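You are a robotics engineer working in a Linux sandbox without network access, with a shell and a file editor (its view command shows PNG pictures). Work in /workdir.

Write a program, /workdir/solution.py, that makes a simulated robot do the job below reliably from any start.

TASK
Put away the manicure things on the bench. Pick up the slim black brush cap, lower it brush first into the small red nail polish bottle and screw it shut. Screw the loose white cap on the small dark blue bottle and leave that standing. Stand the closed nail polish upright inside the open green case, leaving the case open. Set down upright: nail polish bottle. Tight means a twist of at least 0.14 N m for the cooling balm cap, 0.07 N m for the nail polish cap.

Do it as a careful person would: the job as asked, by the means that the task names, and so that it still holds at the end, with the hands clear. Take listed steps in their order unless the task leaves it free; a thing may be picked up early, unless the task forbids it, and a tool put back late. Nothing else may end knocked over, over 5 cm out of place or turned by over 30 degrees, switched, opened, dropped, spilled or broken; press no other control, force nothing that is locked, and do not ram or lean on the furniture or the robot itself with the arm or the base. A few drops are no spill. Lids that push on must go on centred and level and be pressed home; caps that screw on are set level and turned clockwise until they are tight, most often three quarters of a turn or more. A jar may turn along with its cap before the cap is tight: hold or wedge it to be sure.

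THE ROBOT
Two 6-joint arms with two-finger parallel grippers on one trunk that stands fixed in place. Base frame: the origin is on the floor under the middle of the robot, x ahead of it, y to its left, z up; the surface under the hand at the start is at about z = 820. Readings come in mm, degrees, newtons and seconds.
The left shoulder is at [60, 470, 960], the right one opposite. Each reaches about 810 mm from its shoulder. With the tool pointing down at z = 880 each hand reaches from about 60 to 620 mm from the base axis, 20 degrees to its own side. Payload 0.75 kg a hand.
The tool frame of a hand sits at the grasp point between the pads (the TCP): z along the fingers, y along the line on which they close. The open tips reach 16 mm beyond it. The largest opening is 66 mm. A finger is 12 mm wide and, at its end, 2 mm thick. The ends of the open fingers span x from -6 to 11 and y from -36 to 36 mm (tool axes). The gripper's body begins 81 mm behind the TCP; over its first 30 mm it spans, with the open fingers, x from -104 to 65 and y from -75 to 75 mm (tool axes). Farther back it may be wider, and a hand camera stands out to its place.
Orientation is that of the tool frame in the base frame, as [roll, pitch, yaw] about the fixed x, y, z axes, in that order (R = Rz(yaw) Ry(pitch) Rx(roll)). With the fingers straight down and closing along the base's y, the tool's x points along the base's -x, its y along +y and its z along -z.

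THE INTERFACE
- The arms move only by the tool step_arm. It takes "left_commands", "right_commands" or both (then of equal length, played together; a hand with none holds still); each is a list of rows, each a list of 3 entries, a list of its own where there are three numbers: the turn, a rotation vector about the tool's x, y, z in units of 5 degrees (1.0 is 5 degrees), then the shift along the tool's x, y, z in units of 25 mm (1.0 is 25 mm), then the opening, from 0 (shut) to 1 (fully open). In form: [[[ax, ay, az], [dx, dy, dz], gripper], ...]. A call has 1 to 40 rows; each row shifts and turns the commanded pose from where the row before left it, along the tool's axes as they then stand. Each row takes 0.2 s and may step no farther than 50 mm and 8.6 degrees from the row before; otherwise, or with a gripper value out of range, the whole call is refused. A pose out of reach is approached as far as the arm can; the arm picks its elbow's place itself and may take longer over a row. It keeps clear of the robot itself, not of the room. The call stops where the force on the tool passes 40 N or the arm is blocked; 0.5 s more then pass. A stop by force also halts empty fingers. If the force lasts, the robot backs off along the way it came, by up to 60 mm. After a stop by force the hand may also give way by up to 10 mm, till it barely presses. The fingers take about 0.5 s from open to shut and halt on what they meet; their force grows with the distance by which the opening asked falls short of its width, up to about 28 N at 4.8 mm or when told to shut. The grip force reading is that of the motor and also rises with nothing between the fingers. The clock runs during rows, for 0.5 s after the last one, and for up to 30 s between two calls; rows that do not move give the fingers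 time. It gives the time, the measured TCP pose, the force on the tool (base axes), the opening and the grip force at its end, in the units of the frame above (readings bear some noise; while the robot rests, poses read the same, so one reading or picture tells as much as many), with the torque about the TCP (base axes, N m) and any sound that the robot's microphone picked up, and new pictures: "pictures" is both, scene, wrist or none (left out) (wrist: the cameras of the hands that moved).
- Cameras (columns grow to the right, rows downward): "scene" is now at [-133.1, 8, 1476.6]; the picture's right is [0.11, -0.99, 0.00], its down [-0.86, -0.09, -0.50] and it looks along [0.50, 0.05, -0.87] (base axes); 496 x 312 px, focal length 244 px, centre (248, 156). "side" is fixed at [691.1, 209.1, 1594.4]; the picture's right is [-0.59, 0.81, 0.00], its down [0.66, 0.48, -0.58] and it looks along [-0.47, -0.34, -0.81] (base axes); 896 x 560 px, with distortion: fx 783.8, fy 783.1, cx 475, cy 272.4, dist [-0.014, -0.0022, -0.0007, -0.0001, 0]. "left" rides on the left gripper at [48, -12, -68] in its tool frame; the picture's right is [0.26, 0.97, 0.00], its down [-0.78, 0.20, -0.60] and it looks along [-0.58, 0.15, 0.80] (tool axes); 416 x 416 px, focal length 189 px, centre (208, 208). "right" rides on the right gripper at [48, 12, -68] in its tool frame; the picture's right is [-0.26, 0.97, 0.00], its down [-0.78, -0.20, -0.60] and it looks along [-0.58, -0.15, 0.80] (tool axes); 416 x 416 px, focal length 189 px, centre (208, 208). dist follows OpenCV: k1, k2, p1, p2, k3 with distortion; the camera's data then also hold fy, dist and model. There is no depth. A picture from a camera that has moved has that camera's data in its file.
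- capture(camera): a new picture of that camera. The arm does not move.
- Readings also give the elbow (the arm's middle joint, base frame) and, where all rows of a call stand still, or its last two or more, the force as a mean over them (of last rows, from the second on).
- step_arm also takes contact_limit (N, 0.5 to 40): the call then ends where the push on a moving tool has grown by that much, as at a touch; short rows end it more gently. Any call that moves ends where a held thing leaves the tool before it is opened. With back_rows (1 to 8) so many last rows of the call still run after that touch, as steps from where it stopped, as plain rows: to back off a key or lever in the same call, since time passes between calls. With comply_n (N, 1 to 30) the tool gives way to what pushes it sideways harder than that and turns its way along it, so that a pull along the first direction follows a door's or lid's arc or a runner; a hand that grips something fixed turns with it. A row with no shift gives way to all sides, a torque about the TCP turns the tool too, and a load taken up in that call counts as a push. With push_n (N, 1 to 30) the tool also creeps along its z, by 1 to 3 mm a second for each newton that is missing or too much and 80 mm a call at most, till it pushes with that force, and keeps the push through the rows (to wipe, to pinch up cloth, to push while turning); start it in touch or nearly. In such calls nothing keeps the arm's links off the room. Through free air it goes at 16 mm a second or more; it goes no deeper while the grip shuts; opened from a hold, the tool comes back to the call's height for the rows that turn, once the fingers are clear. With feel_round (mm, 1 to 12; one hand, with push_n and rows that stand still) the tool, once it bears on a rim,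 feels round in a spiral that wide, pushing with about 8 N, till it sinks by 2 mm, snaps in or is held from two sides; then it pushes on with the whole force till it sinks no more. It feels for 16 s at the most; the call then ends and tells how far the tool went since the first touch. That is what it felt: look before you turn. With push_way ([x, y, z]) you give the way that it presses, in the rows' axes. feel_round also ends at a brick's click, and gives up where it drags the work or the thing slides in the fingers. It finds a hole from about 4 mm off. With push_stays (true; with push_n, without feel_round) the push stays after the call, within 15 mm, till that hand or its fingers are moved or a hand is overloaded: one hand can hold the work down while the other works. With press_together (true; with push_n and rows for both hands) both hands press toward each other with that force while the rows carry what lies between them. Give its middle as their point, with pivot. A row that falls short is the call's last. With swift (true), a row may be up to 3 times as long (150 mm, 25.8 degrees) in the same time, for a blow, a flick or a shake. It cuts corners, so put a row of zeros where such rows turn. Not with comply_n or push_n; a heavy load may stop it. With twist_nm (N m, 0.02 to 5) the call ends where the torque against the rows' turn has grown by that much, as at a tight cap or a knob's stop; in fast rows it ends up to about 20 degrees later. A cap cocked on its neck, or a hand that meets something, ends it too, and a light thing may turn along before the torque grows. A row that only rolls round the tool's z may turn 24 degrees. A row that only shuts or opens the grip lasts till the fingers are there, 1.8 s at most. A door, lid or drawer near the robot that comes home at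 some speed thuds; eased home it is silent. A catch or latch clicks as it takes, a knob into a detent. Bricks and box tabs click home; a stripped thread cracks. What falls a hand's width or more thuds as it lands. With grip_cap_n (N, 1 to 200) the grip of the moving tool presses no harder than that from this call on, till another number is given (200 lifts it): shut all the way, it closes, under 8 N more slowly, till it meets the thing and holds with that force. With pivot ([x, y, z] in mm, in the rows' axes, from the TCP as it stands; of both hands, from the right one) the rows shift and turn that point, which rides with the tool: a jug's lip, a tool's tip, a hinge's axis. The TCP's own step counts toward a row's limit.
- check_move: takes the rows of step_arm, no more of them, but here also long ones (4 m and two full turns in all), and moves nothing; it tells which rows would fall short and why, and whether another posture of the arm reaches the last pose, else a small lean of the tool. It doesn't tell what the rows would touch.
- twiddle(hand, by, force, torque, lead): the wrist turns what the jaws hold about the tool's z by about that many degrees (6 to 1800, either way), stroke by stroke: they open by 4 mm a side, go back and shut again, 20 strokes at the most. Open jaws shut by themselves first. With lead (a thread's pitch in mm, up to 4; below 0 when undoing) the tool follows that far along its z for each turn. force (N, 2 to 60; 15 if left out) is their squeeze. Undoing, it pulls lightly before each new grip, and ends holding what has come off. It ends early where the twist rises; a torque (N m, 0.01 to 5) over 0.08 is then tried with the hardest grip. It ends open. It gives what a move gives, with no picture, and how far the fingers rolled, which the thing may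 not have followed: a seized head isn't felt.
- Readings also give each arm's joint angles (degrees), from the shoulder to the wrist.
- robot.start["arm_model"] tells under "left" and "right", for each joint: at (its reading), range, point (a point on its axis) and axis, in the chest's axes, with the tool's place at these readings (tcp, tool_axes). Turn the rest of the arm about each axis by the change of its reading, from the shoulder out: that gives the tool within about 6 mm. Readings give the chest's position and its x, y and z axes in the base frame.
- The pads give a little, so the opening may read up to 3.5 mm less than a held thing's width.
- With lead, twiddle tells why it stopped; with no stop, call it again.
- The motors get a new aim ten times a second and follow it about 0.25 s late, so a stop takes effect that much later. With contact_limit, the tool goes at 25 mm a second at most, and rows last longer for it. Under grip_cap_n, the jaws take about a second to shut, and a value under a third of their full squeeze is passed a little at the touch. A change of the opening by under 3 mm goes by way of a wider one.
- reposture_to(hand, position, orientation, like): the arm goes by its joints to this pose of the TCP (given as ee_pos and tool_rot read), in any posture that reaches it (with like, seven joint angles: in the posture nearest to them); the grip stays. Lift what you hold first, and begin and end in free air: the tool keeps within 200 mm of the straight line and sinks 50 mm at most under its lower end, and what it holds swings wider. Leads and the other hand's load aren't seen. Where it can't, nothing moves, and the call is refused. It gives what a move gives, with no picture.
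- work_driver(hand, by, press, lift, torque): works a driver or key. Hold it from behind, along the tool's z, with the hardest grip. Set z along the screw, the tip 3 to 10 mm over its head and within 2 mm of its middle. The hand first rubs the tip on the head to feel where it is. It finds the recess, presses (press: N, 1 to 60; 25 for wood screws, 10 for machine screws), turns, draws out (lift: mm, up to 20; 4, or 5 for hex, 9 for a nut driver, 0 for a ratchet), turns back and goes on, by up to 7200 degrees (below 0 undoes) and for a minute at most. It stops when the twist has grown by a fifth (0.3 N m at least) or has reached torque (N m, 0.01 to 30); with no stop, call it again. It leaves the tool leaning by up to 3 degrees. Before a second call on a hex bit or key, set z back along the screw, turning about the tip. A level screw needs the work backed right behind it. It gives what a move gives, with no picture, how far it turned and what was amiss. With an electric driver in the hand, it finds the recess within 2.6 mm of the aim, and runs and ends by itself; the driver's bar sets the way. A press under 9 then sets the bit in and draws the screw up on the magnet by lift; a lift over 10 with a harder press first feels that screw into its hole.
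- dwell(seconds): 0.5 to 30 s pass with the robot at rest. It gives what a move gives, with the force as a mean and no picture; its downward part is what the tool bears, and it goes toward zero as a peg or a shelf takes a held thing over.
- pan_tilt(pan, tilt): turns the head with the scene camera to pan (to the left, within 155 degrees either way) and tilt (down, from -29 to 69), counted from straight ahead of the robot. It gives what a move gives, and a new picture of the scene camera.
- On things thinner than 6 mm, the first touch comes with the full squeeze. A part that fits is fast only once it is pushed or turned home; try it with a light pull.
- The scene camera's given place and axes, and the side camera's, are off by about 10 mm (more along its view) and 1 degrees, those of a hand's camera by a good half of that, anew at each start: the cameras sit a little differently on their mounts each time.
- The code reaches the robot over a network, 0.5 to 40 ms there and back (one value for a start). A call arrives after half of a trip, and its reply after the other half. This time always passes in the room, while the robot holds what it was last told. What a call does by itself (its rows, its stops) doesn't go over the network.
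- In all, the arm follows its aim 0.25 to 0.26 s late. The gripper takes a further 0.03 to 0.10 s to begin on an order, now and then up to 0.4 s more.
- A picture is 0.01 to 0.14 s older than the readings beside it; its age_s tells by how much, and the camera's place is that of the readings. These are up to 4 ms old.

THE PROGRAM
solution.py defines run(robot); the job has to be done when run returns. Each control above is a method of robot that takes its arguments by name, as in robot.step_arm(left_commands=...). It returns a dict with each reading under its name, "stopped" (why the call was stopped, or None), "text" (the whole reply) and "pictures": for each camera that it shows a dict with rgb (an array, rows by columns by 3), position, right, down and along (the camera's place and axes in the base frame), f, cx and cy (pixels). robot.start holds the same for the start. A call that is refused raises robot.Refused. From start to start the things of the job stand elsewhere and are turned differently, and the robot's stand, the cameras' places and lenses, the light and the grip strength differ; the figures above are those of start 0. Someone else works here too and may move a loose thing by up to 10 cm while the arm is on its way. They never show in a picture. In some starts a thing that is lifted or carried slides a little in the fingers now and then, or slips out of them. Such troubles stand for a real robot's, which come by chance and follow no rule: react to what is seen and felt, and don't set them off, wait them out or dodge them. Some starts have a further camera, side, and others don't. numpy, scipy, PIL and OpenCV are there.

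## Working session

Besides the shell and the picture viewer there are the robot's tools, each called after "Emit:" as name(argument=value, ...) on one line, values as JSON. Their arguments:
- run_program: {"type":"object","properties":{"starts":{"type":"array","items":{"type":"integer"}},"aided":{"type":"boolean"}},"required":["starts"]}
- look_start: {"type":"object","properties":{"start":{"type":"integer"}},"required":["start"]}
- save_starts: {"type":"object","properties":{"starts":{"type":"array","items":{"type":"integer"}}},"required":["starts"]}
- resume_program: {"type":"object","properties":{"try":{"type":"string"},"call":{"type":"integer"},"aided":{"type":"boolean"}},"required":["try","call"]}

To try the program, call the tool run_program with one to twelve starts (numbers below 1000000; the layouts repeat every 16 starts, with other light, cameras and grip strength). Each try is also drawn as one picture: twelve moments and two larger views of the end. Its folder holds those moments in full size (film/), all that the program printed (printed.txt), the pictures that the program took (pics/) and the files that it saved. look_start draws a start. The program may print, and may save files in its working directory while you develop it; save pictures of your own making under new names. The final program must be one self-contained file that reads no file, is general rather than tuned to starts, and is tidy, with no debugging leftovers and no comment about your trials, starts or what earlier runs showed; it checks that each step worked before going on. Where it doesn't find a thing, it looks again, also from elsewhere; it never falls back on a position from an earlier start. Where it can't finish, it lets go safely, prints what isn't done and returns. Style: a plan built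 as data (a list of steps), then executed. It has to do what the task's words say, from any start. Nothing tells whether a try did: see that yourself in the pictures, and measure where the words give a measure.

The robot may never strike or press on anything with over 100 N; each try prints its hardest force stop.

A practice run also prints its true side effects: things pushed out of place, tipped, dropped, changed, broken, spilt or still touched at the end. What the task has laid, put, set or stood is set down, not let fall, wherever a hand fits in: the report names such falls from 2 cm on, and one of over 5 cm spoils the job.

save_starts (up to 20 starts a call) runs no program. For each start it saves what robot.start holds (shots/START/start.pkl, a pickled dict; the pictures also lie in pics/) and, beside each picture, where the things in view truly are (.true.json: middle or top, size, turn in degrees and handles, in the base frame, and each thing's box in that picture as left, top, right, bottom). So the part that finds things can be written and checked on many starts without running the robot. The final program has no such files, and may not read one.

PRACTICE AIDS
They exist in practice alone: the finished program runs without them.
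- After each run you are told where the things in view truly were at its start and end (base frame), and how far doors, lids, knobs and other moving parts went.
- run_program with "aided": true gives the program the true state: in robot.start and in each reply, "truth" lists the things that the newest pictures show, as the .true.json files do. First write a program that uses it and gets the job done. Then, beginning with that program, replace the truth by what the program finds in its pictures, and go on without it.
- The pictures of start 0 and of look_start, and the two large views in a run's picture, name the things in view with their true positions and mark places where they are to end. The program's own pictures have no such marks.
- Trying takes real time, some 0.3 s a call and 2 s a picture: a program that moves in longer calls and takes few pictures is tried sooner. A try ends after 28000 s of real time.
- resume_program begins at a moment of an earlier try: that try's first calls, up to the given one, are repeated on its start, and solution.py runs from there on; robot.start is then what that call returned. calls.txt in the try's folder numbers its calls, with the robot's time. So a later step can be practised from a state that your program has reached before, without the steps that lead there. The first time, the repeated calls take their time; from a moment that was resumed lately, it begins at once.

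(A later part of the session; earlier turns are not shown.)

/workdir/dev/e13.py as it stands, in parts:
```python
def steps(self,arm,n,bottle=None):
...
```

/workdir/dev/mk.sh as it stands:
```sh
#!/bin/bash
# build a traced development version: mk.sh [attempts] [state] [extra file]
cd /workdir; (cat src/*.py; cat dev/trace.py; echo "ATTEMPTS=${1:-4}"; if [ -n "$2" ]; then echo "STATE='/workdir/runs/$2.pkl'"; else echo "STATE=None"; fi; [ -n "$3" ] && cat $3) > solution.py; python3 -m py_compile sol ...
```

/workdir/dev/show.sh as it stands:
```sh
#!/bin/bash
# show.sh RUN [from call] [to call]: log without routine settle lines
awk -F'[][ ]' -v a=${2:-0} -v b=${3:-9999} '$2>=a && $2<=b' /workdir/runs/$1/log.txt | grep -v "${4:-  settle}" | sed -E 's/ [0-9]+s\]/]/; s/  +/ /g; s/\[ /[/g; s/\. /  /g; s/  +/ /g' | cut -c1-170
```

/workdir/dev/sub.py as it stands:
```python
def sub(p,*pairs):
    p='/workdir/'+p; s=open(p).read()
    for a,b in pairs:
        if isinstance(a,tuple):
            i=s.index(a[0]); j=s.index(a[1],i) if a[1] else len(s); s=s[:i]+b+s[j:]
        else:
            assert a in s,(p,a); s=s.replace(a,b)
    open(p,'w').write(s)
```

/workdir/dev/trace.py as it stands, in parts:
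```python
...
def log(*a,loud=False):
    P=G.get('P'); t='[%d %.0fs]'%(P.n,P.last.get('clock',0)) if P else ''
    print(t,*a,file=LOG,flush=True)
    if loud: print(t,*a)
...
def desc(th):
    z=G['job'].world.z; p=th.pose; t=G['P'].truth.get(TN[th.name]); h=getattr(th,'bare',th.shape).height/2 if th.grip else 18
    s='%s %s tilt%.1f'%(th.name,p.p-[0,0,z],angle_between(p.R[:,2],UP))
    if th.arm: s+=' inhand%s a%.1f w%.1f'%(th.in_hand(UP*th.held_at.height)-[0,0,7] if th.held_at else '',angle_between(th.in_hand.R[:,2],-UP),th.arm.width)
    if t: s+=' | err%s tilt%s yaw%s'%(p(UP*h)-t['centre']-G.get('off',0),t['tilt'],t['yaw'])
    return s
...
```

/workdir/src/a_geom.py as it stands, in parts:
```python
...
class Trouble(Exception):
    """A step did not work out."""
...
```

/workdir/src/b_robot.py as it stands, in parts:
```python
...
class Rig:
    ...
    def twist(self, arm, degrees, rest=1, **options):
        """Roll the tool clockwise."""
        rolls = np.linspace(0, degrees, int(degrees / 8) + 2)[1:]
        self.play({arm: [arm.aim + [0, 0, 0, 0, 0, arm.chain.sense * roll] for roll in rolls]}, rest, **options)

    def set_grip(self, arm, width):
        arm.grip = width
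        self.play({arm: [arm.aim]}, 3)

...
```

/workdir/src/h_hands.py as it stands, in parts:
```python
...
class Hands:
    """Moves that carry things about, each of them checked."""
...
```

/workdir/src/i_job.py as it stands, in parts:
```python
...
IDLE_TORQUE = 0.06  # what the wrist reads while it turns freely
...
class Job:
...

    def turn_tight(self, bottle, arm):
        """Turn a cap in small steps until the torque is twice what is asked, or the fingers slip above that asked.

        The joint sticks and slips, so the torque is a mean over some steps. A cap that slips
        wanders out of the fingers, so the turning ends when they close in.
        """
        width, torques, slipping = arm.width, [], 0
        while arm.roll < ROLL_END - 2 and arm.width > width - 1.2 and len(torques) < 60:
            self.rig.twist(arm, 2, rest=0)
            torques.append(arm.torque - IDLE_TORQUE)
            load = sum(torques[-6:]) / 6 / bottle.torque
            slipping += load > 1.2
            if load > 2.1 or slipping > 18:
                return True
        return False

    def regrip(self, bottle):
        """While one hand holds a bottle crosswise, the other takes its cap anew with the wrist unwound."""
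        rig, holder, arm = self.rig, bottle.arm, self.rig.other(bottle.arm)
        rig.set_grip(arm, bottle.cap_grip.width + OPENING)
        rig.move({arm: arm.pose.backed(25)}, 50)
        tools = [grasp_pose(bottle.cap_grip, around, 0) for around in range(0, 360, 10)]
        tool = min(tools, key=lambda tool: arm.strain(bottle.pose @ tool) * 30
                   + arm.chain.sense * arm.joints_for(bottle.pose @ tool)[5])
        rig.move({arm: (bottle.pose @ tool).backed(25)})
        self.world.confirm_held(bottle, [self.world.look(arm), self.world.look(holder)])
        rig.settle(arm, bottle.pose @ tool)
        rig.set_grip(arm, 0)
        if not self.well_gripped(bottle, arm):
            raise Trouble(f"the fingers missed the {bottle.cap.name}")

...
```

Emit:
run_program(starts=[49,50,51,52,53,54,55,56], aided=true)

```text
start 49: the program ran to its end; ended at 498 s after 363 calls; force stops 0; side effects: none; picture: runs/032_start49/film.png
truly, at the start (base frame, mm): nail polish bottle middle [363.0, -170.0, 837.0], turned -97.0 degrees; cooling balm bottle middle [465.0, 43.0, 854.0], turned 151.0 degrees; travel soap case top [366.0, 170.0, 823.0], turned 77.0 degrees; travel soap case lid middle [315.0, 181.0, 887.0], turned to 120.0 degrees (shut 0.0, open 140.0); travel soap case middle [366.0, 170.0, 838.0], turned 77.0 degrees; nail polish cap middle [450.0, -200.0, 850.0], turned -90.0 degrees; cooling balm cap middle [390.0, 0.0, 829.0], turned -90.0 degrees; hand soap pump middle [604.0, 250.0, 975.0], slid to -0.0 (shut 0.0, open 12.0); lipstick cap middle [590.0, -270.0, 871.0], turned -90.0 degrees; hand soap bottle middle [615.0, 250.0, 886.0], turned -90.0 degrees; makeup sponge middle [605.0, -200.0, 834.0]; lipstick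 middle [590.0, -270.0, 853.0], turned -90.0 degrees; mouthwash cap middle [605.0, 370.0, 982.0], turned -90.0 degrees; wax pot middle [640.0, -72.0, 864.0], turned -110.0 degrees; mouthwash bottle middle [605.0, 370.0, 904.0], turned -90.0 degrees; gel nail tip middle [690.0, 136.0, 849.0], turned -90.0 degrees
truly, at the end (base frame, mm): nail polish bottle middle [368.0, 171.0, 841.0], turned 26.0 degrees; cooling balm bottle middle [465.0, 42.0, 854.0], turned -27.0 degrees; travel soap case top [366.0, 170.0, 823.0], turned 77.0 degrees; travel soap case lid middle [315.0, 181.0, 887.0], turned to 120.1 degrees (shut 0.0, open 140.0); nail polish cap middle [368.0, 171.0, 862.0], turned 34.0 degrees; travel soap case middle [366.0, 170.0, 838.0], turned 77.0 degrees; mouthwash cap middle [605.0, 370.0, 982.0], turned -90.0 degrees; mouthwash bottle middle [605.0, 370.0, 904.0], turned -90.0 degrees; hand soap pump middle [604.0, 250.0, 975.0], slid to -0.0 (shut 0.0, open 12.0); towel tongs middle [572.0, -455.0, 828.0], turned -90.0 degrees; lipstick cap middle [590.0, -270.0, 871.0], turned -90.0 degrees; lipstick middle [590.0, -270.0, 853.0], turned -90.0 degrees; sprung arm of the tongs middle [599.0, -470.0, 828.0], turned to 12.0 degrees (shut 0.0, open 12.0); toothbrush middle [575.0, 534.0, 827.0], turned -86.0 degrees; hand soap bottle middle [615.0, 250.0, 886.0], turned -90.0 degrees; cooling balm cap middle [465.0, 42.0, 882.0], turned 107.0 degrees
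truly, parts that move: travel soap case lid turns from 0 (shut) to 140 (open) degrees: 120 at the start, 120 to 120.1 on the way, 120.1 at the end; hand soap pump slides from 0 (shut) to 12 (open) mm: -0 at the start, -0 to -0 on the way, -0 at the end; sprung arm of the tongs turns from 0 (shut) to 12 (open) degrees: 12 at the start, 12 to 12 on the way, 12 at the end; middle bench drawer slides from 0 (shut) to 400 (open) mm: 0 at the start, 0 to 0 on the way, 0 at the end; right bench drawer slides from 0 (shut) to 400 (open) mm: 0 at the start, 0 to 0 on the way, 0 at the end; wax warmer dial turns from 0 (shut) to 180 (open) degrees: 0 at the start, 0 to 0 on the way, 0 at the end; toothbrush key slides from 0 (shut) to 3 (open) mm: -0 at the start, -0 to -0 on the way, -0 at the end
Could not leave the blue bottle standing in its place: the blue bottle can't be made out in the fingers.
Could not find the things: a move was stopped in row 1 (left hand): the held thing left the tool; the commanded pose is now the measured one.
The job is done.

start 50: the program ran to its end; ended at 413 s after 321 calls; force stops 0; side effects: none; picture: runs/032_start50/film.png
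truly, at the start (base frame, mm): nail polish bottle middle [434.0, -89.0, 837.0], turned 98.0 degrees; cooling balm bottle middle [484.0, -51.0, 854.0], turned -102.0 degrees; travel soap case top [477.0, 217.0, 823.0], turned -66.0 degrees; nail polish cap middle [450.0, -200.0, 850.0], turned -90.0 degrees; cooling balm cap middle [390.0, 0.0, 829.0], turned -90.0 degrees; lipstick cap middle [590.0, -270.0, 871.0], turned -90.0 degrees; lipstick middle [590.0, -270.0, 853.0], turned -90.0 degrees; makeup sponge middle [605.0, -200.0, 834.0]; travel soap case middle [477.0, 217.0, 838.0], turned -66.0 degrees; travel soap case lid middle [524.0, 238.0, 887.0], turned to 120.0 degrees (shut 0.0, open 140.0); hand soap pump middle [604.0, 250.0, 975.0], slid to -0.0 (shut 0.0, open 12.0); wax pot middle [640.0, -72.0, 864.0], turned -110.0 degrees; towel tongs middle [572.0, -455.0, 828.0], turned -90.0 degrees; face cream lid middle [730.0, -220.0, 866.0], turned -90.0 degrees; face cream jar middle [730.0, -220.0, 844.0], turned -90.0 degrees; sprung arm of the tongs middle [598.0, -470.0, 828.0], turned to 12.0 degrees (shut 0.0, open 12.0)
truly, at the end (base frame, mm): nail polish bottle middle [475.0, 215.0, 841.0], turned 108.0 degrees; cooling balm bottle middle [484.0, -51.0, 854.0], turned -6.0 degrees; travel soap case top [477.0, 217.0, 823.0], turned -66.0 degrees; nail polish cap middle [475.0, 215.0, 862.0], turned -79.0 degrees; travel soap case lid middle [525.0, 238.0, 887.0], turned to 120.1 degrees (shut 0.0, open 140.0); travel soap case middle [477.0, 217.0, 838.0], turned -66.0 degrees; mouthwash cap middle [605.0, 370.0, 982.0], turned -90.0 degrees; mouthwash bottle middle [605.0, 370.0, 904.0], turned -90.0 degrees; hand soap pump middle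 [604.0, 250.0, 975.0], slid to -0.0 (shut 0.0, open 12.0); towel tongs middle [572.0, -455.0, 828.0], turned -90.0 degrees; lipstick cap middle [590.0, -270.0, 871.0], turned -90.0 degrees; lipstick middle [590.0, -270.0, 853.0], turned -90.0 degrees; sprung arm of the tongs middle [598.0, -470.0, 828.0], turned to 12.0 degrees (shut 0.0, open 12.0); toothbrush middle [575.0, 534.0, 827.0], turned -86.0 degrees; hand soap bottle middle [615.0, 250.0, 886.0], turned -90.0 degrees; cooling balm cap middle [484.0, -51.0, 883.0], turned -93.0 degrees
truly, parts that move: travel soap case lid turns from 0 (shut) to 140 (open) degrees: 120 at the start, 120 to 120.1 on the way, 120.1 at the end; hand soap pump slides from 0 (shut) to 12 (open) mm: -0 at the start, -0 to -0 on the way, -0 at the end; sprung arm of the tongs turns from 0 (shut) to 12 (open) degrees: 12 at the start, 12 to 12 on the way, 12 at the end; right bench drawer slides from 0 (shut) to 400 (open) mm: 0 at the start, 0 to 0 on the way, 0 at the end; middle bench drawer slides from 0 (shut) to 400 (open) mm: 0 at the start, 0 to 0 on the way, 0 at the end; toothbrush key slides from 0 (shut) to 3 (open) mm: -0 at the start, -0 to -0 on the way, -0 at the end; wax warmer dial turns from 0 (shut) to 180 (open) degrees: 0 at the start, 0 to 0 on the way, 0 at the end
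The job is done.

start 51: the program ran to its end; ended at 372 s after 261 calls; force stops 0; side effects: none; picture: runs/032_start51/film.png
truly, at the start (base frame, mm): nail polish bottle middle [456.0, 37.0, 837.0], turned 172.0 degrees; cooling balm bottle middle [394.0, -43.0, 854.0], turned 140.0 degrees; travel soap case top [362.0, 250.0, 823.0], turned -97.0 degrees; nail polish cap middle [400.0, -200.0, 850.0], turned -90.0 degrees; travel soap case lid middle [414.0, 244.0, 887.0], turned to 120.0 degrees (shut 0.0, open 140.0); cooling balm cap middle [340.0, 0.0, 829.0], turned -90.0 degrees; travel soap case middle [362.0, 250.0, 838.0], turned -97.0 degrees; hand soap pump middle [554.0, 250.0, 975.0], slid to -0.0 (shut 0.0, open 12.0); lipstick cap middle [540.0, -270.0, 871.0], turned -90.0 degrees; makeup sponge middle [555.0, -200.0, 834.0]; lipstick middle [540.0, -270.0, 853.0], turned -90.0 degrees; mouthwash cap middle [555.0, 370.0, 982.0], turned -90.0 degrees; hand soap bottle middle [565.0, 250.0, 886.0], turned -90.0 degrees; wax pot middle [590.0, -72.0, 864.0], turned -110.0 degrees; mouthwash bottle middle [555.0, 370.0, 904.0], turned -90.0 degrees; toothbrush key middle [653.0, 285.0, 920.0], slid to -0.0 (shut 0.0, open 3.0)
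truly, at the end (base frame, mm): nail polish bottle middle [363.0, 248.0, 841.0], turned -90.0 degrees; cooling balm bottle middle [393.0, -36.0, 854.0], turned -31.0 degrees; travel soap case top [362.0, 250.0, 823.0], turned -97.0 degrees; nail polish cap middle [363.0, 248.0, 862.0], turned -26.0 degrees; travel soap case lid middle [413.0, 244.0, 887.0], turned to 120.1 degrees (shut 0.0, open 140.0); travel soap case middle [362.0, 250.0, 838.0], turned -97.0 degrees; mouthwash cap middle [555.0, 370.0, 982.0], turned -90.0 degrees; mouthwash bottle middle [555.0, 370.0, 904.0], turned -90.0 degrees; hand soap pump middle [554.0, 250.0, 975.0], slid to -0.0 (shut 0.0, open 12.0); towel tongs middle [522.0, -455.0, 828.0], turned -90.0 degrees; lipstick cap middle [540.0, -270.0, 871.0], turned -90.0 degrees; lipstick middle [540.0, -270.0, 853.0], turned -90.0 degrees; sprung arm of the tongs middle [549.0, -470.0, 828.0], turned to 12.0 degrees (shut 0.0, open 12.0); hand soap bottle middle [565.0, 250.0, 886.0], turned -90.0 degrees; toothbrush middle [525.0, 534.0, 827.0], turned -86.0 degrees; makeup sponge middle [555.0, -200.0, 834.0]
truly, parts that move: travel soap case lid turns from 0 (shut) to 140 (open) degrees: 120 at the start, 120 to 120.1 on the way, 120.1 at the end; hand soap pump slides from 0 (shut) to 12 (open) mm: -0 at the start, -0 to -0 on the way, -0 at the end; toothbrush key slides from 0 (shut) to 3 (open) mm: -0 at the start, -0 to -0 on the way, -0 at the end; sprung arm of the tongs turns from 0 (shut) to 12 (open) degrees: 12 at the start, 12 to 12 on the way, 12 at the end; middle bench drawer slides from 0 (shut) to 400 (open) mm: 0 at the start, 0 to 0 on the way, 0 at the end; right bench drawer slides from 0 (shut) to 400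 (open) mm: 0 at the start, 0 to 0 on the way, 0 at the end; wax warmer dial turns from 0 (shut) to 180 (open) degrees: 0 at the start, 0 to 0 on the way, 0 at the end
The job is done.

start 52: the program ran to its end; ended at 366 s after 259 calls; force stops 0; side effects: none; picture: runs/032_start52/film.png
truly, at the start (base frame, mm): nail polish bottle middle [462.0, -155.0, 837.0], turned 57.0 degrees; cooling balm bottle middle [391.0, -80.0, 854.0], turned 12.0 degrees; travel soap case top [395.0, 282.0, 823.0], turned -165.0 degrees; travel soap case lid middle [408.0, 232.0, 887.0], turned to 120.0 degrees (shut 0.0, open 140.0); nail polish cap middle [450.0, -200.0, 850.0], turned -90.0 degrees; cooling balm cap middle [390.0, 0.0, 829.0], turned -90.0 degrees; travel soap case middle [395.0, 282.0, 838.0], turned -165.0 degrees; hand soap pump middle [604.0, 250.0, 975.0], slid to -0.0 (shut 0.0, open 12.0); lipstick cap middle [590.0, -270.0, 871.0], turned -90.0 degrees; makeup sponge middle [605.0, -200.0, 834.0]; hand soap bottle middle [615.0, 250.0, 886.0], turned -90.0 degrees; lipstick middle [590.0, -270.0, 853.0], turned -90.0 degrees; mouthwash cap middle [605.0, 370.0, 982.0], turned -90.0 degrees; wax pot middle [640.0, -72.0, 864.0], turned -110.0 degrees; mouthwash bottle middle [605.0, 370.0, 904.0], turned -90.0 degrees; gel nail tip middle [690.0, 193.0, 849.0], turned -90.0 degrees
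truly, at the end (base frame, mm): nail polish bottle middle [395.0, 283.0, 841.0], turned -93.0 degrees; cooling balm bottle middle [397.0, -78.0, 854.0], turned 126.0 degrees; travel soap case top [396.0, 282.0, 823.0], turned -165.0 degrees; nail polish cap middle [395.0, 283.0, 862.0], turned -45.0 degrees; travel soap case lid middle [409.0, 232.0, 887.0], turned to 120.1 degrees (shut 0.0, open 140.0); travel soap case middle [396.0, 282.0, 838.0], turned -165.0 degrees; mouthwash cap middle [605.0, 370.0, 982.0], turned -90.0 degrees; mouthwash bottle middle [605.0, 370.0, 904.0], turned -90.0 degrees; hand soap pump middle [604.0, 250.0, 975.0], slid to -0.0 (shut 0.0, open 12.0); towel tongs middle [572.0, -455.0, 828.0], turned -90.0 degrees; cooling balm cap middle [397.0, -78.0, 883.0], turned 175.0 degrees; lipstick cap middle [590.0, -270.0, 871.0], turned -90.0 degrees; lipstick middle [590.0, -270.0, 853.0], turned -90.0 degrees; sprung arm of the tongs middle [599.0, -470.0, 828.0], turned to 12.0 degrees (shut 0.0, open 12.0); toothbrush middle [575.0, 534.0, 827.0], turned -86.0 degrees; hand soap bottle middle [615.0, 250.0, 886.0], turned -90.0 degrees
truly, parts that move: travel soap case lid turns from 0 (shut) to 140 (open) degrees: 120 at the start, 120 to 120.1 on the way, 120.1 at the end; hand soap pump slides from 0 (shut) to 12 (open) mm: -0 at the start, -0 to -0 on the way, -0 at the end; sprung arm of the tongs turns from 0 (shut) to 12 (open) degrees: 12 at the start, 12 to 12 on the way, 12 at the end; middle bench drawer slides from 0 (shut) to 400 (open) mm: 0 at the start, 0 to 0 on the way, 0 at the end; toothbrush key slides from 0 (shut) to 3 (open) mm: -0 at the start, -0 to -0 on the way, -0 at the end; wax warmer dial turns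 from 0 (shut) to 180 (open) degrees: 0 at the start, 0 to 0 on the way, 0 at the end; right bench drawer slides from 0 (shut) to 400 (open) mm: 0 at the start, 0 to 0 on the way, 0 at the end
The job is done.

start 53: the program ran to its end; ended at 360 s after 254 calls; force stops 0; side effects: none; picture: runs/032_start53/film.png
truly, at the start (base frame, mm): nail polish bottle middle [347.0, -192.0, 837.0], turned -17.0 degrees; cooling balm bottle middle [415.0, -32.0, 854.0], turned -173.0 degrees; travel soap case top [433.0, 166.0, 823.0], turned -99.0 degrees; nail polish cap middle [400.0, -200.0, 850.0], turned -90.0 degrees; cooling balm cap middle [340.0, 0.0, 829.0], turned -90.0 degrees; travel soap case lid middle [484.0, 158.0, 887.0], turned to 120.0 degrees (shut 0.0, open 140.0); travel soap case middle [433.0, 166.0, 838.0], turned -99.0 degrees; hand soap pump middle [554.0, 250.0, 975.0], slid to -0.0 (shut 0.0, open 12.0); lipstick cap middle [540.0, -270.0, 871.0], turned -90.0 degrees; hand soap bottle middle [565.0, 250.0, 886.0], turned -90.0 degrees; makeup sponge middle [555.0, -200.0, 834.0]; lipstick middle [540.0, -270.0, 853.0], turned -90.0 degrees; wax pot middle [590.0, -72.0, 864.0], turned -110.0 degrees; mouthwash bottle middle [555.0, 370.0, 904.0], turned -90.0 degrees; nail tip stand middle [640.0, 155.0, 833.0], turned -90.0 degrees
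truly, at the end (base frame, mm): nail polish bottle middle [433.0, 165.0, 841.0], turned -1.0 degrees; cooling balm bottle middle [405.0, -42.0, 854.0], turned 58.0 degrees; travel soap case top [434.0, 165.0, 823.0], turned -99.0 degrees; mouthwash cap middle [555.0, 370.0, 982.0], turned -90.0 degrees; mouthwash bottle middle [555.0, 370.0, 904.0], turned -90.0 degrees; hand soap pump middle [554.0, 250.0, 975.0], slid to -0.0 (shut 0.0, open 12.0); nail polish cap middle [433.0, 165.0, 862.0], turned -88.0 degrees; towel tongs middle [522.0, -455.0, 828.0], turned -90.0 degrees; travel soap case middle [434.0, 165.0, 838.0], turned -99.0 degrees; lipstick cap middle [540.0, -270.0, 871.0], turned -90.0 degrees; travel soap case lid middle [485.0, 157.0, 887.0], turned to 120.1 degrees (shut 0.0, open 140.0); hand soap bottle middle [565.0, 250.0, 886.0], turned -90.0 degrees; lipstick middle [540.0, -270.0, 853.0], turned -90.0 degrees; toothbrush middle [525.0, 534.0, 827.0], turned -86.0 degrees; sprung arm of the tongs middle [548.0, -470.0, 828.0], turned to 12.0 degrees (shut 0.0, open 12.0); makeup sponge middle [555.0, -200.0, 834.0]
truly, parts that move: travel soap case lid turns from 0 (shut) to 140 (open) degrees: 120 at the start, 120 to 120.1 on the way, 120.1 at the end; hand soap pump slides from 0 (shut) to 12 (open) mm: -0 at the start, -0 to -0 on the way, -0 at the end; sprung arm of the tongs turns from 0 (shut) to 12 (open) degrees: 12 at the start, 12 to 12 on the way, 12 at the end; toothbrush key slides from 0 (shut) to 3 (open) mm: -0 at the start, -0 to -0 on the way, -0 at the end; middle bench drawer slides from 0 (shut) to 400 (open) mm: 0 at the start, 0 to 0 on the way, 0 at the end; right bench drawer slides from 0 (shut) to 400 (open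) mm: 0 at the start, 0 to 0 on the way, 0 at the end; wax warmer dial turns from 0 (shut) to 180 (open) degrees: 0 at the start, 0 to 0 on the way, 0 at the end
The job is done.

start 54: the program ran to its end; ended at 377 s after 273 calls; force stops 0; side effects: none; picture: runs/032_start54/film.png
truly, at the start (base frame, mm): nail polish bottle middle [339.0, -17.0, 837.0], turned 13.0 degrees; cooling balm bottle middle [538.0, 101.0, 854.0], turned 39.0 degrees; travel soap case top [376.0, 307.0, 823.0], turned -49.0 degrees; nail polish cap middle [400.0, -150.0, 850.0], turned -90.0 degrees; cooling balm cap middle [340.0, 50.0, 829.0], turned -90.0 degrees; lipstick cap middle [540.0, -220.0, 871.0], turned -90.0 degrees; makeup sponge middle [555.0, -150.0, 834.0]; travel soap case lid middle [415.0, 341.0, 887.0], turned to 120.0 degrees (shut 0.0, open 140.0); lipstick middle [540.0, -220.0, 853.0], turned -90.0 degrees; hand soap pump middle [554.0, 300.0, 975.0], slid to -0.0 (shut 0.0, open 12.0); travel soap case middle [376.0, 307.0, 838.0], turned -49.0 degrees; wax pot middle [590.0, -22.0, 864.0], turned -110.0 degrees; mouthwash cap middle [555.0, 420.0, 982.0], turned -90.0 degrees; hand soap bottle middle [565.0, 300.0, 886.0], turned -90.0 degrees; face cream lid middle [680.0, -170.0, 866.0], turned -90.0 degrees; face cream jar middle [680.0, -170.0, 844.0], turned -90.0 degrees
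truly, at the end (base frame, mm): nail polish bottle middle [376.0, 304.0, 841.0], turned 72.0 degrees; cooling balm bottle middle [537.0, 100.0, 854.0], turned -148.0 degrees; travel soap case top [376.0, 307.0, 823.0], turned -49.0 degrees; nail polish cap middle [376.0, 304.0, 862.0], turned -47.0 degrees; travel soap case lid middle [416.0, 341.0, 887.0], turned to 120.1 degrees (shut 0.0, open 140.0); travel soap case middle [376.0, 307.0, 838.0], turned -49.0 degrees; mouthwash cap middle [555.0, 420.0, 982.0], turned -90.0 degrees; hand soap pump middle [554.0, 300.0, 975.0], slid to -0.0 (shut 0.0, open 12.0); mouthwash bottle middle [555.0, 420.0, 904.0], turned -90.0 degrees; towel tongs middle [522.0, -405.0, 828.0], turned -90.0 degrees; hand soap bottle middle [565.0, 300.0, 886.0], turned -90.0 degrees; sprung arm of the tongs middle [549.0, -420.0, 828.0], turned to 12.0 degrees (shut 0.0, open 12.0); lipstick cap middle [540.0, -220.0, 871.0], turned -90.0 degrees; lipstick middle [540.0, -220.0, 853.0], turned -90.0 degrees; toothbrush middle [525.0, 584.0, 827.0], turned -86.0 degrees; right bench drawer middle [460.0, -348.0, 669.0], slid to 0.0 (shut 0.0, open 400.0)
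truly, parts that move: travel soap case lid turns from 0 (shut) to 140 (open) degrees: 120 at the start, 120 to 120.1 on the way, 120.1 at the end; hand soap pump slides from 0 (shut) to 12 (open) mm: -0 at the start, -0 to -0 on the way, -0 at the end; sprung arm of the tongs turns from 0 (shut) to 12 (open) degrees: 12 at the start, 12 to 12 on the way, 12 at the end; right bench drawer slides from 0 (shut) to 400 (open) mm: 0 at the start, 0 to 0 on the way, 0 at the end; toothbrush key slides from 0 (shut) to 3 (open) mm: -0 at the start, -0 to -0 on the way, -0 at the end; middle bench drawer slides from 0 (shut) to 400 (open) mm: 0 at the start, 0 to 0 on the way, 0 at the end; wax warmer dial turns from 0 (shut) to 180 (open) degrees: 0 at the start, 0 to 0 on the way, 0 at the end
The job is done.

start 55: the program ran to its end; ended at 387 s after 278 calls; force stops 0; side effects: none; picture: runs/032_start55/film.png
truly, at the start (base frame, mm): nail polish bottle middle [416.0, -96.0, 837.0], turned -74.0 degrees; cooling balm bottle middle [369.0, 121.0, 854.0], turned 98.0 degrees; travel soap case top [393.0, 254.0, 823.0], turned 38.0 degrees; nail polish cap middle [400.0, -150.0, 850.0], turned -90.0 degrees; cooling balm cap middle [340.0, 50.0, 829.0], turned -90.0 degrees; travel soap case lid middle [361.0, 295.0, 887.0], turned to 120.0 degrees (shut 0.0, open 140.0); hand soap pump middle [554.0, 300.0, 975.0], slid to -0.0 (shut 0.0, open 12.0); travel soap case middle [393.0, 254.0, 838.0], turned 38.0 degrees; lipstick cap middle [540.0, -220.0, 871.0], turned -90.0 degrees; makeup sponge middle [555.0, -150.0, 834.0]; mouthwash cap middle [555.0, 420.0, 982.0], turned -90.0 degrees; lipstick middle [540.0, -220.0, 853.0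], turned -90.0 degrees; wax pot middle [590.0, -22.0, 864.0], turned -110.0 degrees; hand soap bottle middle [565.0, 300.0, 886.0], turned -90.0 degrees; mouthwash bottle middle [555.0, 420.0, 904.0], turned -90.0 degrees
truly, at the end (base frame, mm): nail polish bottle middle [395.0, 250.0, 841.0], turned 149.0 degrees; cooling balm bottle middle [373.0, 120.0, 854.0], turned -152.0 degrees; travel soap case top [393.0, 254.0, 823.0], turned 38.0 degrees; travel soap case lid middle [361.0, 294.0, 887.0], turned to 120.1 degrees (shut 0.0, open 140.0); nail polish cap middle [395.0, 250.0, 862.0], turned 2.0 degrees; travel soap case middle [393.0, 254.0, 838.0], turned 38.0 degrees; mouthwash cap middle [555.0, 420.0, 982.0], turned -90.0 degrees; hand soap pump middle [554.0, 300.0, 975.0], slid to -0.0 (shut 0.0, open 12.0); mouthwash bottle middle [555.0, 420.0, 904.0], turned -90.0 degrees; towel tongs middle [522.0, -405.0, 828.0], turned -90.0 degrees; cooling balm cap middle [373.0, 120.0, 882.0], turned -65.0 degrees; hand soap bottle middle [565.0, 300.0, 886.0], turned -90.0 degrees; sprung arm of the tongs middle [549.0, -420.0, 828.0], turned to 12.0 degrees (shut 0.0, open 12.0); lipstick cap middle [540.0, -220.0, 871.0], turned -90.0 degrees; lipstick middle [540.0, -220.0, 853.0], turned -90.0 degrees; toothbrush middle [525.0, 584.0, 827.0], turned -86.0 degrees
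truly, parts that move: travel soap case lid turns from 0 (shut) to 140 (open) degrees: 120 at the start, 120 to 120.1 on the way, 120.1 at the end; hand soap pump slides from 0 (shut) to 12 (open) mm: -0 at the start, -0 to -0 on the way, -0 at the end; sprung arm of the tongs turns from 0 (shut) to 12 (open) degrees: 12 at the start, 12 to 12 on the way, 12 at the end; right bench drawer slides from 0 (shut) to 400 (open) mm: 0 at the start, 0 to 0 on the way, 0 at the end; toothbrush key slides from 0 (shut) to 3 (open) mm: -0 at the start, -0 to -0 on the way, -0 at the end; middle bench drawer slides from 0 (shut) to 400 (open) mm: 0 at the start, 0 to 0 on the way, 0 at the end
The job is done.

start 56: the program ran to its end; ended at 337 s after 230 calls; force stops 0; side effects: none; picture: runs/032_start56/film.png
truly, at the start (base frame, mm): nail polish bottle middle [448.0, -132.0, 837.0], turned -64.0 degrees; cooling balm bottle middle [385.0, -86.0, 854.0], turned -59.0 degrees; travel soap case top [372.0, 301.0, 823.0], turned -117.0 degrees; nail polish cap middle [400.0, -200.0, 850.0], turned -90.0 degrees; cooling balm cap middle [340.0, 0.0, 829.0], turned -90.0 degrees; travel soap case lid middle [418.0, 277.0, 887.0], turned to 120.0 degrees (shut 0.0, open 140.0); lipstick cap middle [540.0, -270.0, 871.0], turned -90.0 degrees; hand soap pump middle [554.0, 250.0, 975.0], slid to -0.0 (shut 0.0, open 12.0); travel soap case middle [372.0, 301.0, 838.0], turned -117.0 degrees; lipstick middle [540.0, -270.0, 853.0], turned -90.0 degrees; makeup sponge middle [555.0, -200.0, 834.0]; hand soap bottle middle [565.0, 250.0, 886.0], turned -90.0 degrees; mouthwash cap middle [555.0, 370.0, 982.0], turned -90.0 degrees; wax pot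 middle [590.0, -72.0, 864.0], turned -110.0 degrees; towel tongs middle [522.0, -455.0, 828.0], turned -90.0 degrees; face cream lid middle [680.0, -220.0, 866.0], turned -90.0 degrees
truly, at the end (base frame, mm): nail polish bottle middle [372.0, 302.0, 841.0], turned -60.0 degrees; cooling balm bottle middle [389.0, -84.0, 854.0], turned 52.0 degrees; travel soap case top [372.0, 301.0, 823.0], turned -117.0 degrees; nail polish cap middle [372.0, 302.0, 862.0], turned -27.0 degrees; travel soap case lid middle [418.0, 277.0, 887.0], turned to 120.1 degrees (shut 0.0, open 140.0); travel soap case middle [372.0, 301.0, 838.0], turned -117.0 degrees; mouthwash cap middle [555.0, 370.0, 982.0], turned -90.0 degrees; mouthwash bottle middle [555.0, 370.0, 904.0], turned -90.0 degrees; hand soap pump middle [554.0, 250.0, 975.0], slid to -0.0 (shut 0.0, open 12.0); towel tongs middle [522.0, -455.0, 828.0], turned -90.0 degrees; lipstick cap middle [540.0, -270.0, 871.0], turned -90.0 degrees; lipstick middle [540.0, -270.0, 853.0], turned -90.0 degrees; hand soap bottle middle [565.0, 250.0, 886.0], turned -90.0 degrees; sprung arm of the tongs middle [548.0, -470.0, 828.0], turned to 12.0 degrees (shut 0.0, open 12.0); cooling balm cap middle [389.0, -84.0, 883.0], turned 38.0 degrees; toothbrush middle [525.0, 534.0, 827.0], turned -86.0 degrees
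truly, parts that move: travel soap case lid turns from 0 (shut) to 140 (open) degrees: 120 at the start, 120 to 120.1 on the way, 120.1 at the end; hand soap pump slides from 0 (shut) to 12 (open) mm: -0 at the start, -0 to -0 on the way, -0 at the end; sprung arm of the tongs turns from 0 (shut) to 12 (open) degrees: 12 at the start, 12 to 12 on the way, 12 at the end; toothbrush key slides from 0 (shut) to 3 (open) mm: -0 at the start, -0 to -0 on the way, -0 at the end; wax warmer dial turns from 0 (shut) to 180 (open) degrees: 0 at the start, 0 to 0 on the way, 0 at the end; right bench drawer slides from 0 (shut) to 400 (open) mm: 0 at the start, 0 to 0 on the way, 0 at the end; middle bench drawer slides from 0 (shut) to 400 (open) mm: 0 at the start, 0 to 0 on the way, 0 at the end
The job is done.
```

```bash
cd /workdir; dev/sum.sh '032_*' | cut -c1-260; grep -h "  enter" runs/032_*/log.txt | grep " b \[" | cut -c1-80; grep -n TROUBLE runs/032_start49/log.txt | cut -c1-60
```

```text
032_start49 turn 166+14 turn 248+22 | T n15 T22 T n14 T36 | enter TT lower TTTTTTTT regrip 0 minfit 0.00 [235] the blue bottle can't be made out in th [236] the held thing left the tool; the comma [236] the held thing left the tool; the comma
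032_start50 turn 169+11 turn 246+19 | F n16 T19 T n5 T24 T n11 T39 | enter TT lower TTTTTTT regrip 2 minfit 0.50
032_start51 turn 164+7 turn 247+19 | T n7 T22 T n11 T36 | enter TT lower TTTTTT regrip 1 minfit 0.57
032_start52 turn 167+13 turn 248+21 | T n10 T22 T n12 T37 | enter TT lower TTTTTT regrip 1 minfit 0.68
032_start53 turn 167+14 turn 245+24 | T n13 T23 T n15 T36 | enter TT lower TTTTTT regrip 1 minfit 0.51
032_start54 turn 166+14 turn 248+19 | T n9 T21 T n11 T39 | enter TT lower TTTTTTT regrip 0 minfit 0.65
032_start55 turn 168+11 turn 247+22 | T n6 T22 T n15 T36 | enter TT lower TTTTTT regrip 1 minfit 0.52
032_start56 turn 169+11 turn 248+21 | T n6 T22 T n12 T40 | enter TT lower TTTTTT regrip 0 minfit 0.73
[160 225s]   enter True b [0. 0. 0.] at [-0.7  0.5  5.4] l [425.7  70.7  80.8] q
[197 246s]   enter True b [0. 0. 0.] at [-0.9  0.2  6.9] r [447.5 -88.5  77.4] q
[168 236s]   enter True b [0. 0. 0.] at [-1.3  0.5  5.8] r [395.7 -43.2  79.3] q
[162 224s]   enter True b [0. 0. 0.] at [0.7 0.1 4.7] r [391.9 -80.4  80.4] q6 -
[159 221s]   enter True b [0. 0. 0.] at [-0.4  0.1  6. ] r [406.6 -49.1  81. ] q
[152 216s]   enter True b [0. 0. 0.] at [0.9 0.1 3.2] l [477.7 146.8  82.1] q6 1
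[158 218s]   enter True b [0. 0. 0.] at [ 0.2 -0.   6.5] l [375.7 116.7  79.4] q
[138 204s]   enter True b [0. 0. 0.] at [ 1.1 -0.3  4.8] r [384.  -89.9  80.7] q
127:[235 328s] TROUBLE leave the blue bottle standing in its
131:[236 329s] TROUBLE find the things : a move was stopped 
```

```bash
cd /workdir; grep -h "rel \|  tight\|twist\|regrip" runs/032_start51/log.txt | cut -c1-200 | sed -n 3,16p; echo;  grep -h "  tight" runs/032_start5[0256]/log.txt | grep "w13\|w14\|w12" | cut -c1-200; dev/show.sh 032_start49 195 262 | cut -c1-160
```

```text
[81 107s] == (from 46) lower the brush cap into the nail polish rel 125 230
[84 118s]   twist 321 r [325.6 -88.8  57.7] q6 166 F[-1. -3. 15.] w13.9 T 0.08
[89 121s] == (from 81) screw the brush cap on rel 289 230
[120 168s]   regrip True
[127 173s]   tight True r [321.   17.1 110.3] q6 -147 F[9. 7. 0.] w13.7 15 26 12 23 16 30 25 [-4.0, 47.0]
[129 176s] == (from 89) tighten the brush cap rel 310 230
[141 196s] == (from 129) set the nail polish down rel 296 230
[173 239s] == (from 141) put the white cap on the blue bottle rel 296 320
[176 250s]   twist 326 r [404.7 -39.5  70. ] q6 166 F[-2. -6.  8.] w21.7 T -0.07
[181 253s] == (from 173) screw the white cap on rel 296 207
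[206 294s]   tight True r [364.5 -37.5 113.7] q6 -141 F[10.  7. -2.] w21.7 10 25 27 30 10 35 35 44 19 39 43 [-9.0, 129.0]
[208 297s] == (from 181) tighten the white cap rel 296 222
[220 315s] == (from 208) leave the blue bottle standing in its place rel 296 226
[243 351s] == (from 220) stand the nail polish in the case rel 296 226

[108 138s]   tight False r [363.8 -86.6 100.2] q6 -139 F[2. 0. 2.] w12.7 5 13 26 18 10 22 26 10 11 13 4 26 19 30 7 28 [-179.0, -3.0]
[127 154s]   tight True r [360.9 -83.6 101.5] q6 -162 F[4. 2. 3.] w14.1 18 28 28 38 34 [-179.0, -4.0]
[127 168s]   tight True r [322.1 -82.9 104.8] q6 -145 F[7. 5. 0.] w13.9 8 22 21 20 26 11 23 13 24 35 [-6.0, 28.0]
[111 150s]   tight True r [362.9  15.2 106.3] q6 -139 F[ 7.  6. -3.] w14.0 4 7 31 21 35 32 [173.0, 16.0]
[99 141s]   tight True r [361.7  15.2 104.6] q6 -152 F[-3. -5.  4.] w13.8 27 6 30 11 27 32 [2.0, 27.0]
[201] tight True l [359.6 -12.3 105.4] q6 143 F[3 -2 -5.] w22.1 10 10 9 24 17 12 16 40 38 35 24 42 29 49 [77.0, -154.0]
[202] grip r [358.4 -50 73 ] q6 82 F[-2 -2 2.] w48.8
[203] == (from 174) tighten the white cap rel 352 229
[204] travel r [285.3 -381.3 201.9] q6 -4 F[10 6 3.] w48.8 off [-4.7 -1.3 1.9] 0.1s
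[205] travel l [435.2 68.4 98.3] q6 83 F[-19 19 -5.] w22.1 off [0.5 -3.2 2.4] 0.1s
[206] fit 0.94 blue bottle [435.4 63.5 30.7] tilt3.7 inhand[3.3 0.1 -3 ] a4.9 w22.1 | err[-0 -0.7 2.5] tilt3 yaw-10.0 
[214] lower True foot 2.6 l [435.1 74.6 70.2] q6 82 F[14 -12 15.] w22.1
[215] grip l [433.9 74.8 65.7] q6 82 F[-1 2 4.] w41.3
[217] fit 0.88 blue bottle [436.5 71.6 0 ] tilt0.0 | err[0.7 0.9 -0.1] tilt0 yaw-10.0 
[217] plan blue bottle 0.16 left lean12 q6 6 h64 0.8s
[217] plan blue bottle 0.16 left lean12 q6 6 h64 0.8s
[218] travel l [427.1 80.7 133.8] q6 6 F[17 -17 2.] w41.3 off [0.6 -0.7 4.3] 0.0s
[219] fit 0.71 blue bottle [437 70.4 0 ] tilt0.0 | err[1.2 -0.3 -0.1] tilt0 yaw-10.0 
[231] grip l [436.4 70.6 74.4] q6 6 F[-12 14 -1.] w21.8
[234] travel l [460.2 43.7 110.6] q6 5 F[-17 18 -4.] w0.0 off [-0.4 0.6 8.2] 0.0s
[235] fit 0.00 blue bottle [461.1 42.7 36.2] tilt0.6 inhand[1.7 0 3.3] a12.0 w0.0 | err[-30 -55.6 54.1] tilt90 yaw-49.0 FAIL
[235] TROUBLE leave the blue bottle standing in its place : the blue bottle can't be made out in the fingers
[235] == (from 203) leave the blue bottle standing in its place rel 352 180
[236] STOP stopped in row 1 (left hand): the held thing left the tool; the commanded pose is now the measured one
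[236] travel l [460.7 43.2 111 ] q6 5 F[11 -12 4.] w0.0 off [170.7 -336.8 -89 ] 0.0s
[236] TROUBLE find the things : a move was stopped in row 1 (left hand): the held thing left the tool; the commanded pose is now the measured one
[236] == (from 235) find the things rel 352 180
[238] travel l [286.7 381.3 202.9] q6 2 F[9 -4 3.] w0.0 off [-3.3 1.3 2.9] 0.0s
[253] search True 10 blue bottle [467 77.6 15.5] tilt90.0 | err[1.6 1.2 -0.5] tilt90 yaw-49.0
[253] == (from 236) find the things rel 352 180
[253] plan blue bottle 0.35 left lean102 q6 -86 h16 0.0s
[253] plan blue bottle 0.35 left lean102 q6 -86 h16 0.0s
[254] travel r [287.9 -379.7 203.3] q6 -4 F[10 5 2.] w48.8 off [-2.1 0.3 3.3] 0.0s
[255] travel l [468.2 77.7 82.2] q6 -87 F[4 -4 6.] w48.9 off [-0.3 -1.2 1.1] 0.1s
[256] fit 0.86 blue bottle [466.3 77.4 15.5] tilt90.0 | err[0.9 1.2 -0.5] tilt90 yaw-49.0 
```

```bash
cd /workdir/dev; cat > x.py <<'E'
from sub import sub
sub('src/i_job.py',
(("    def turn_tight","    def regrip"),'''    def turn_tight(self, bottle, arm):
        """Turn a cap in small steps until the torque stays at twice what is asked, or the fingers slip above that asked.

        The joint sticks and slips, so the torque is a mean over some steps. A cap that slips
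        wanders out of the fingers, so the turning ends when they close in.
        """
        width, torques, firm, slipping = arm.width, [], 0, 0
        while arm.roll < ROLL_END - 2 and arm.width > width - 1.2 and len(torques) < 60 and firm < 3 and slipping < 18:
            self.rig.twist(arm, 2, rest=0)
            torques.append(arm.torque - IDLE_TORQUE)
            load = sum(torques[-6:]) / 6 / bottle.torque
            firm, slipping = firm + (load > 2.1), slipping + (load > 1.2)
        return firm > 0 or slipping == 18

'''))
E
python3 x.py; cat > drop2.py <<'E'
import os
_S=int(os.getcwd().split('start')[-1]); _rng=np.random.default_rng(_S)
DROPS=[['brush cap','blue bottle0','stow'],['white cap','nail polish2','blue bottle3'],['nail polish0','white cap','blue bottle2'],['brush cap','nail polish3','white cap']][_S%4]
_travel=Hands.travel
def travel(self,arm,goal,*a,**k):
    th=self.world.load(arm); key=th and ('stow' if 'case' in G['words'] else th.name+str(getattr(th,'stage','')))
    if key in DROPS and 'right what' not in G['words'] and 'find the' not in G['words']:
        DROPS.remove(key); rig=self.rig
        def play(paths,rest=0):
            del rig.play; aims=paths[arm]; f=_rng.uniform(.25,1); rig.play({arm:aims[:int(len(aims)*f)+1]}); log('DROP',key,'%.2f'%f,desc(th))
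            rig.set_grip(arm,arm.width+5); rig.play({arm:[arm.aim]},2); rig.set_grip(arm,0)
            raise Trouble('test drop of '+key)
        rig.play=play
    return _travel(self,arm,goal,*a,**k)
Hands.travel=travel
E
cd ..; dev/mk.sh 14 "" dev/drop2.py
```

```text
(no output)
```

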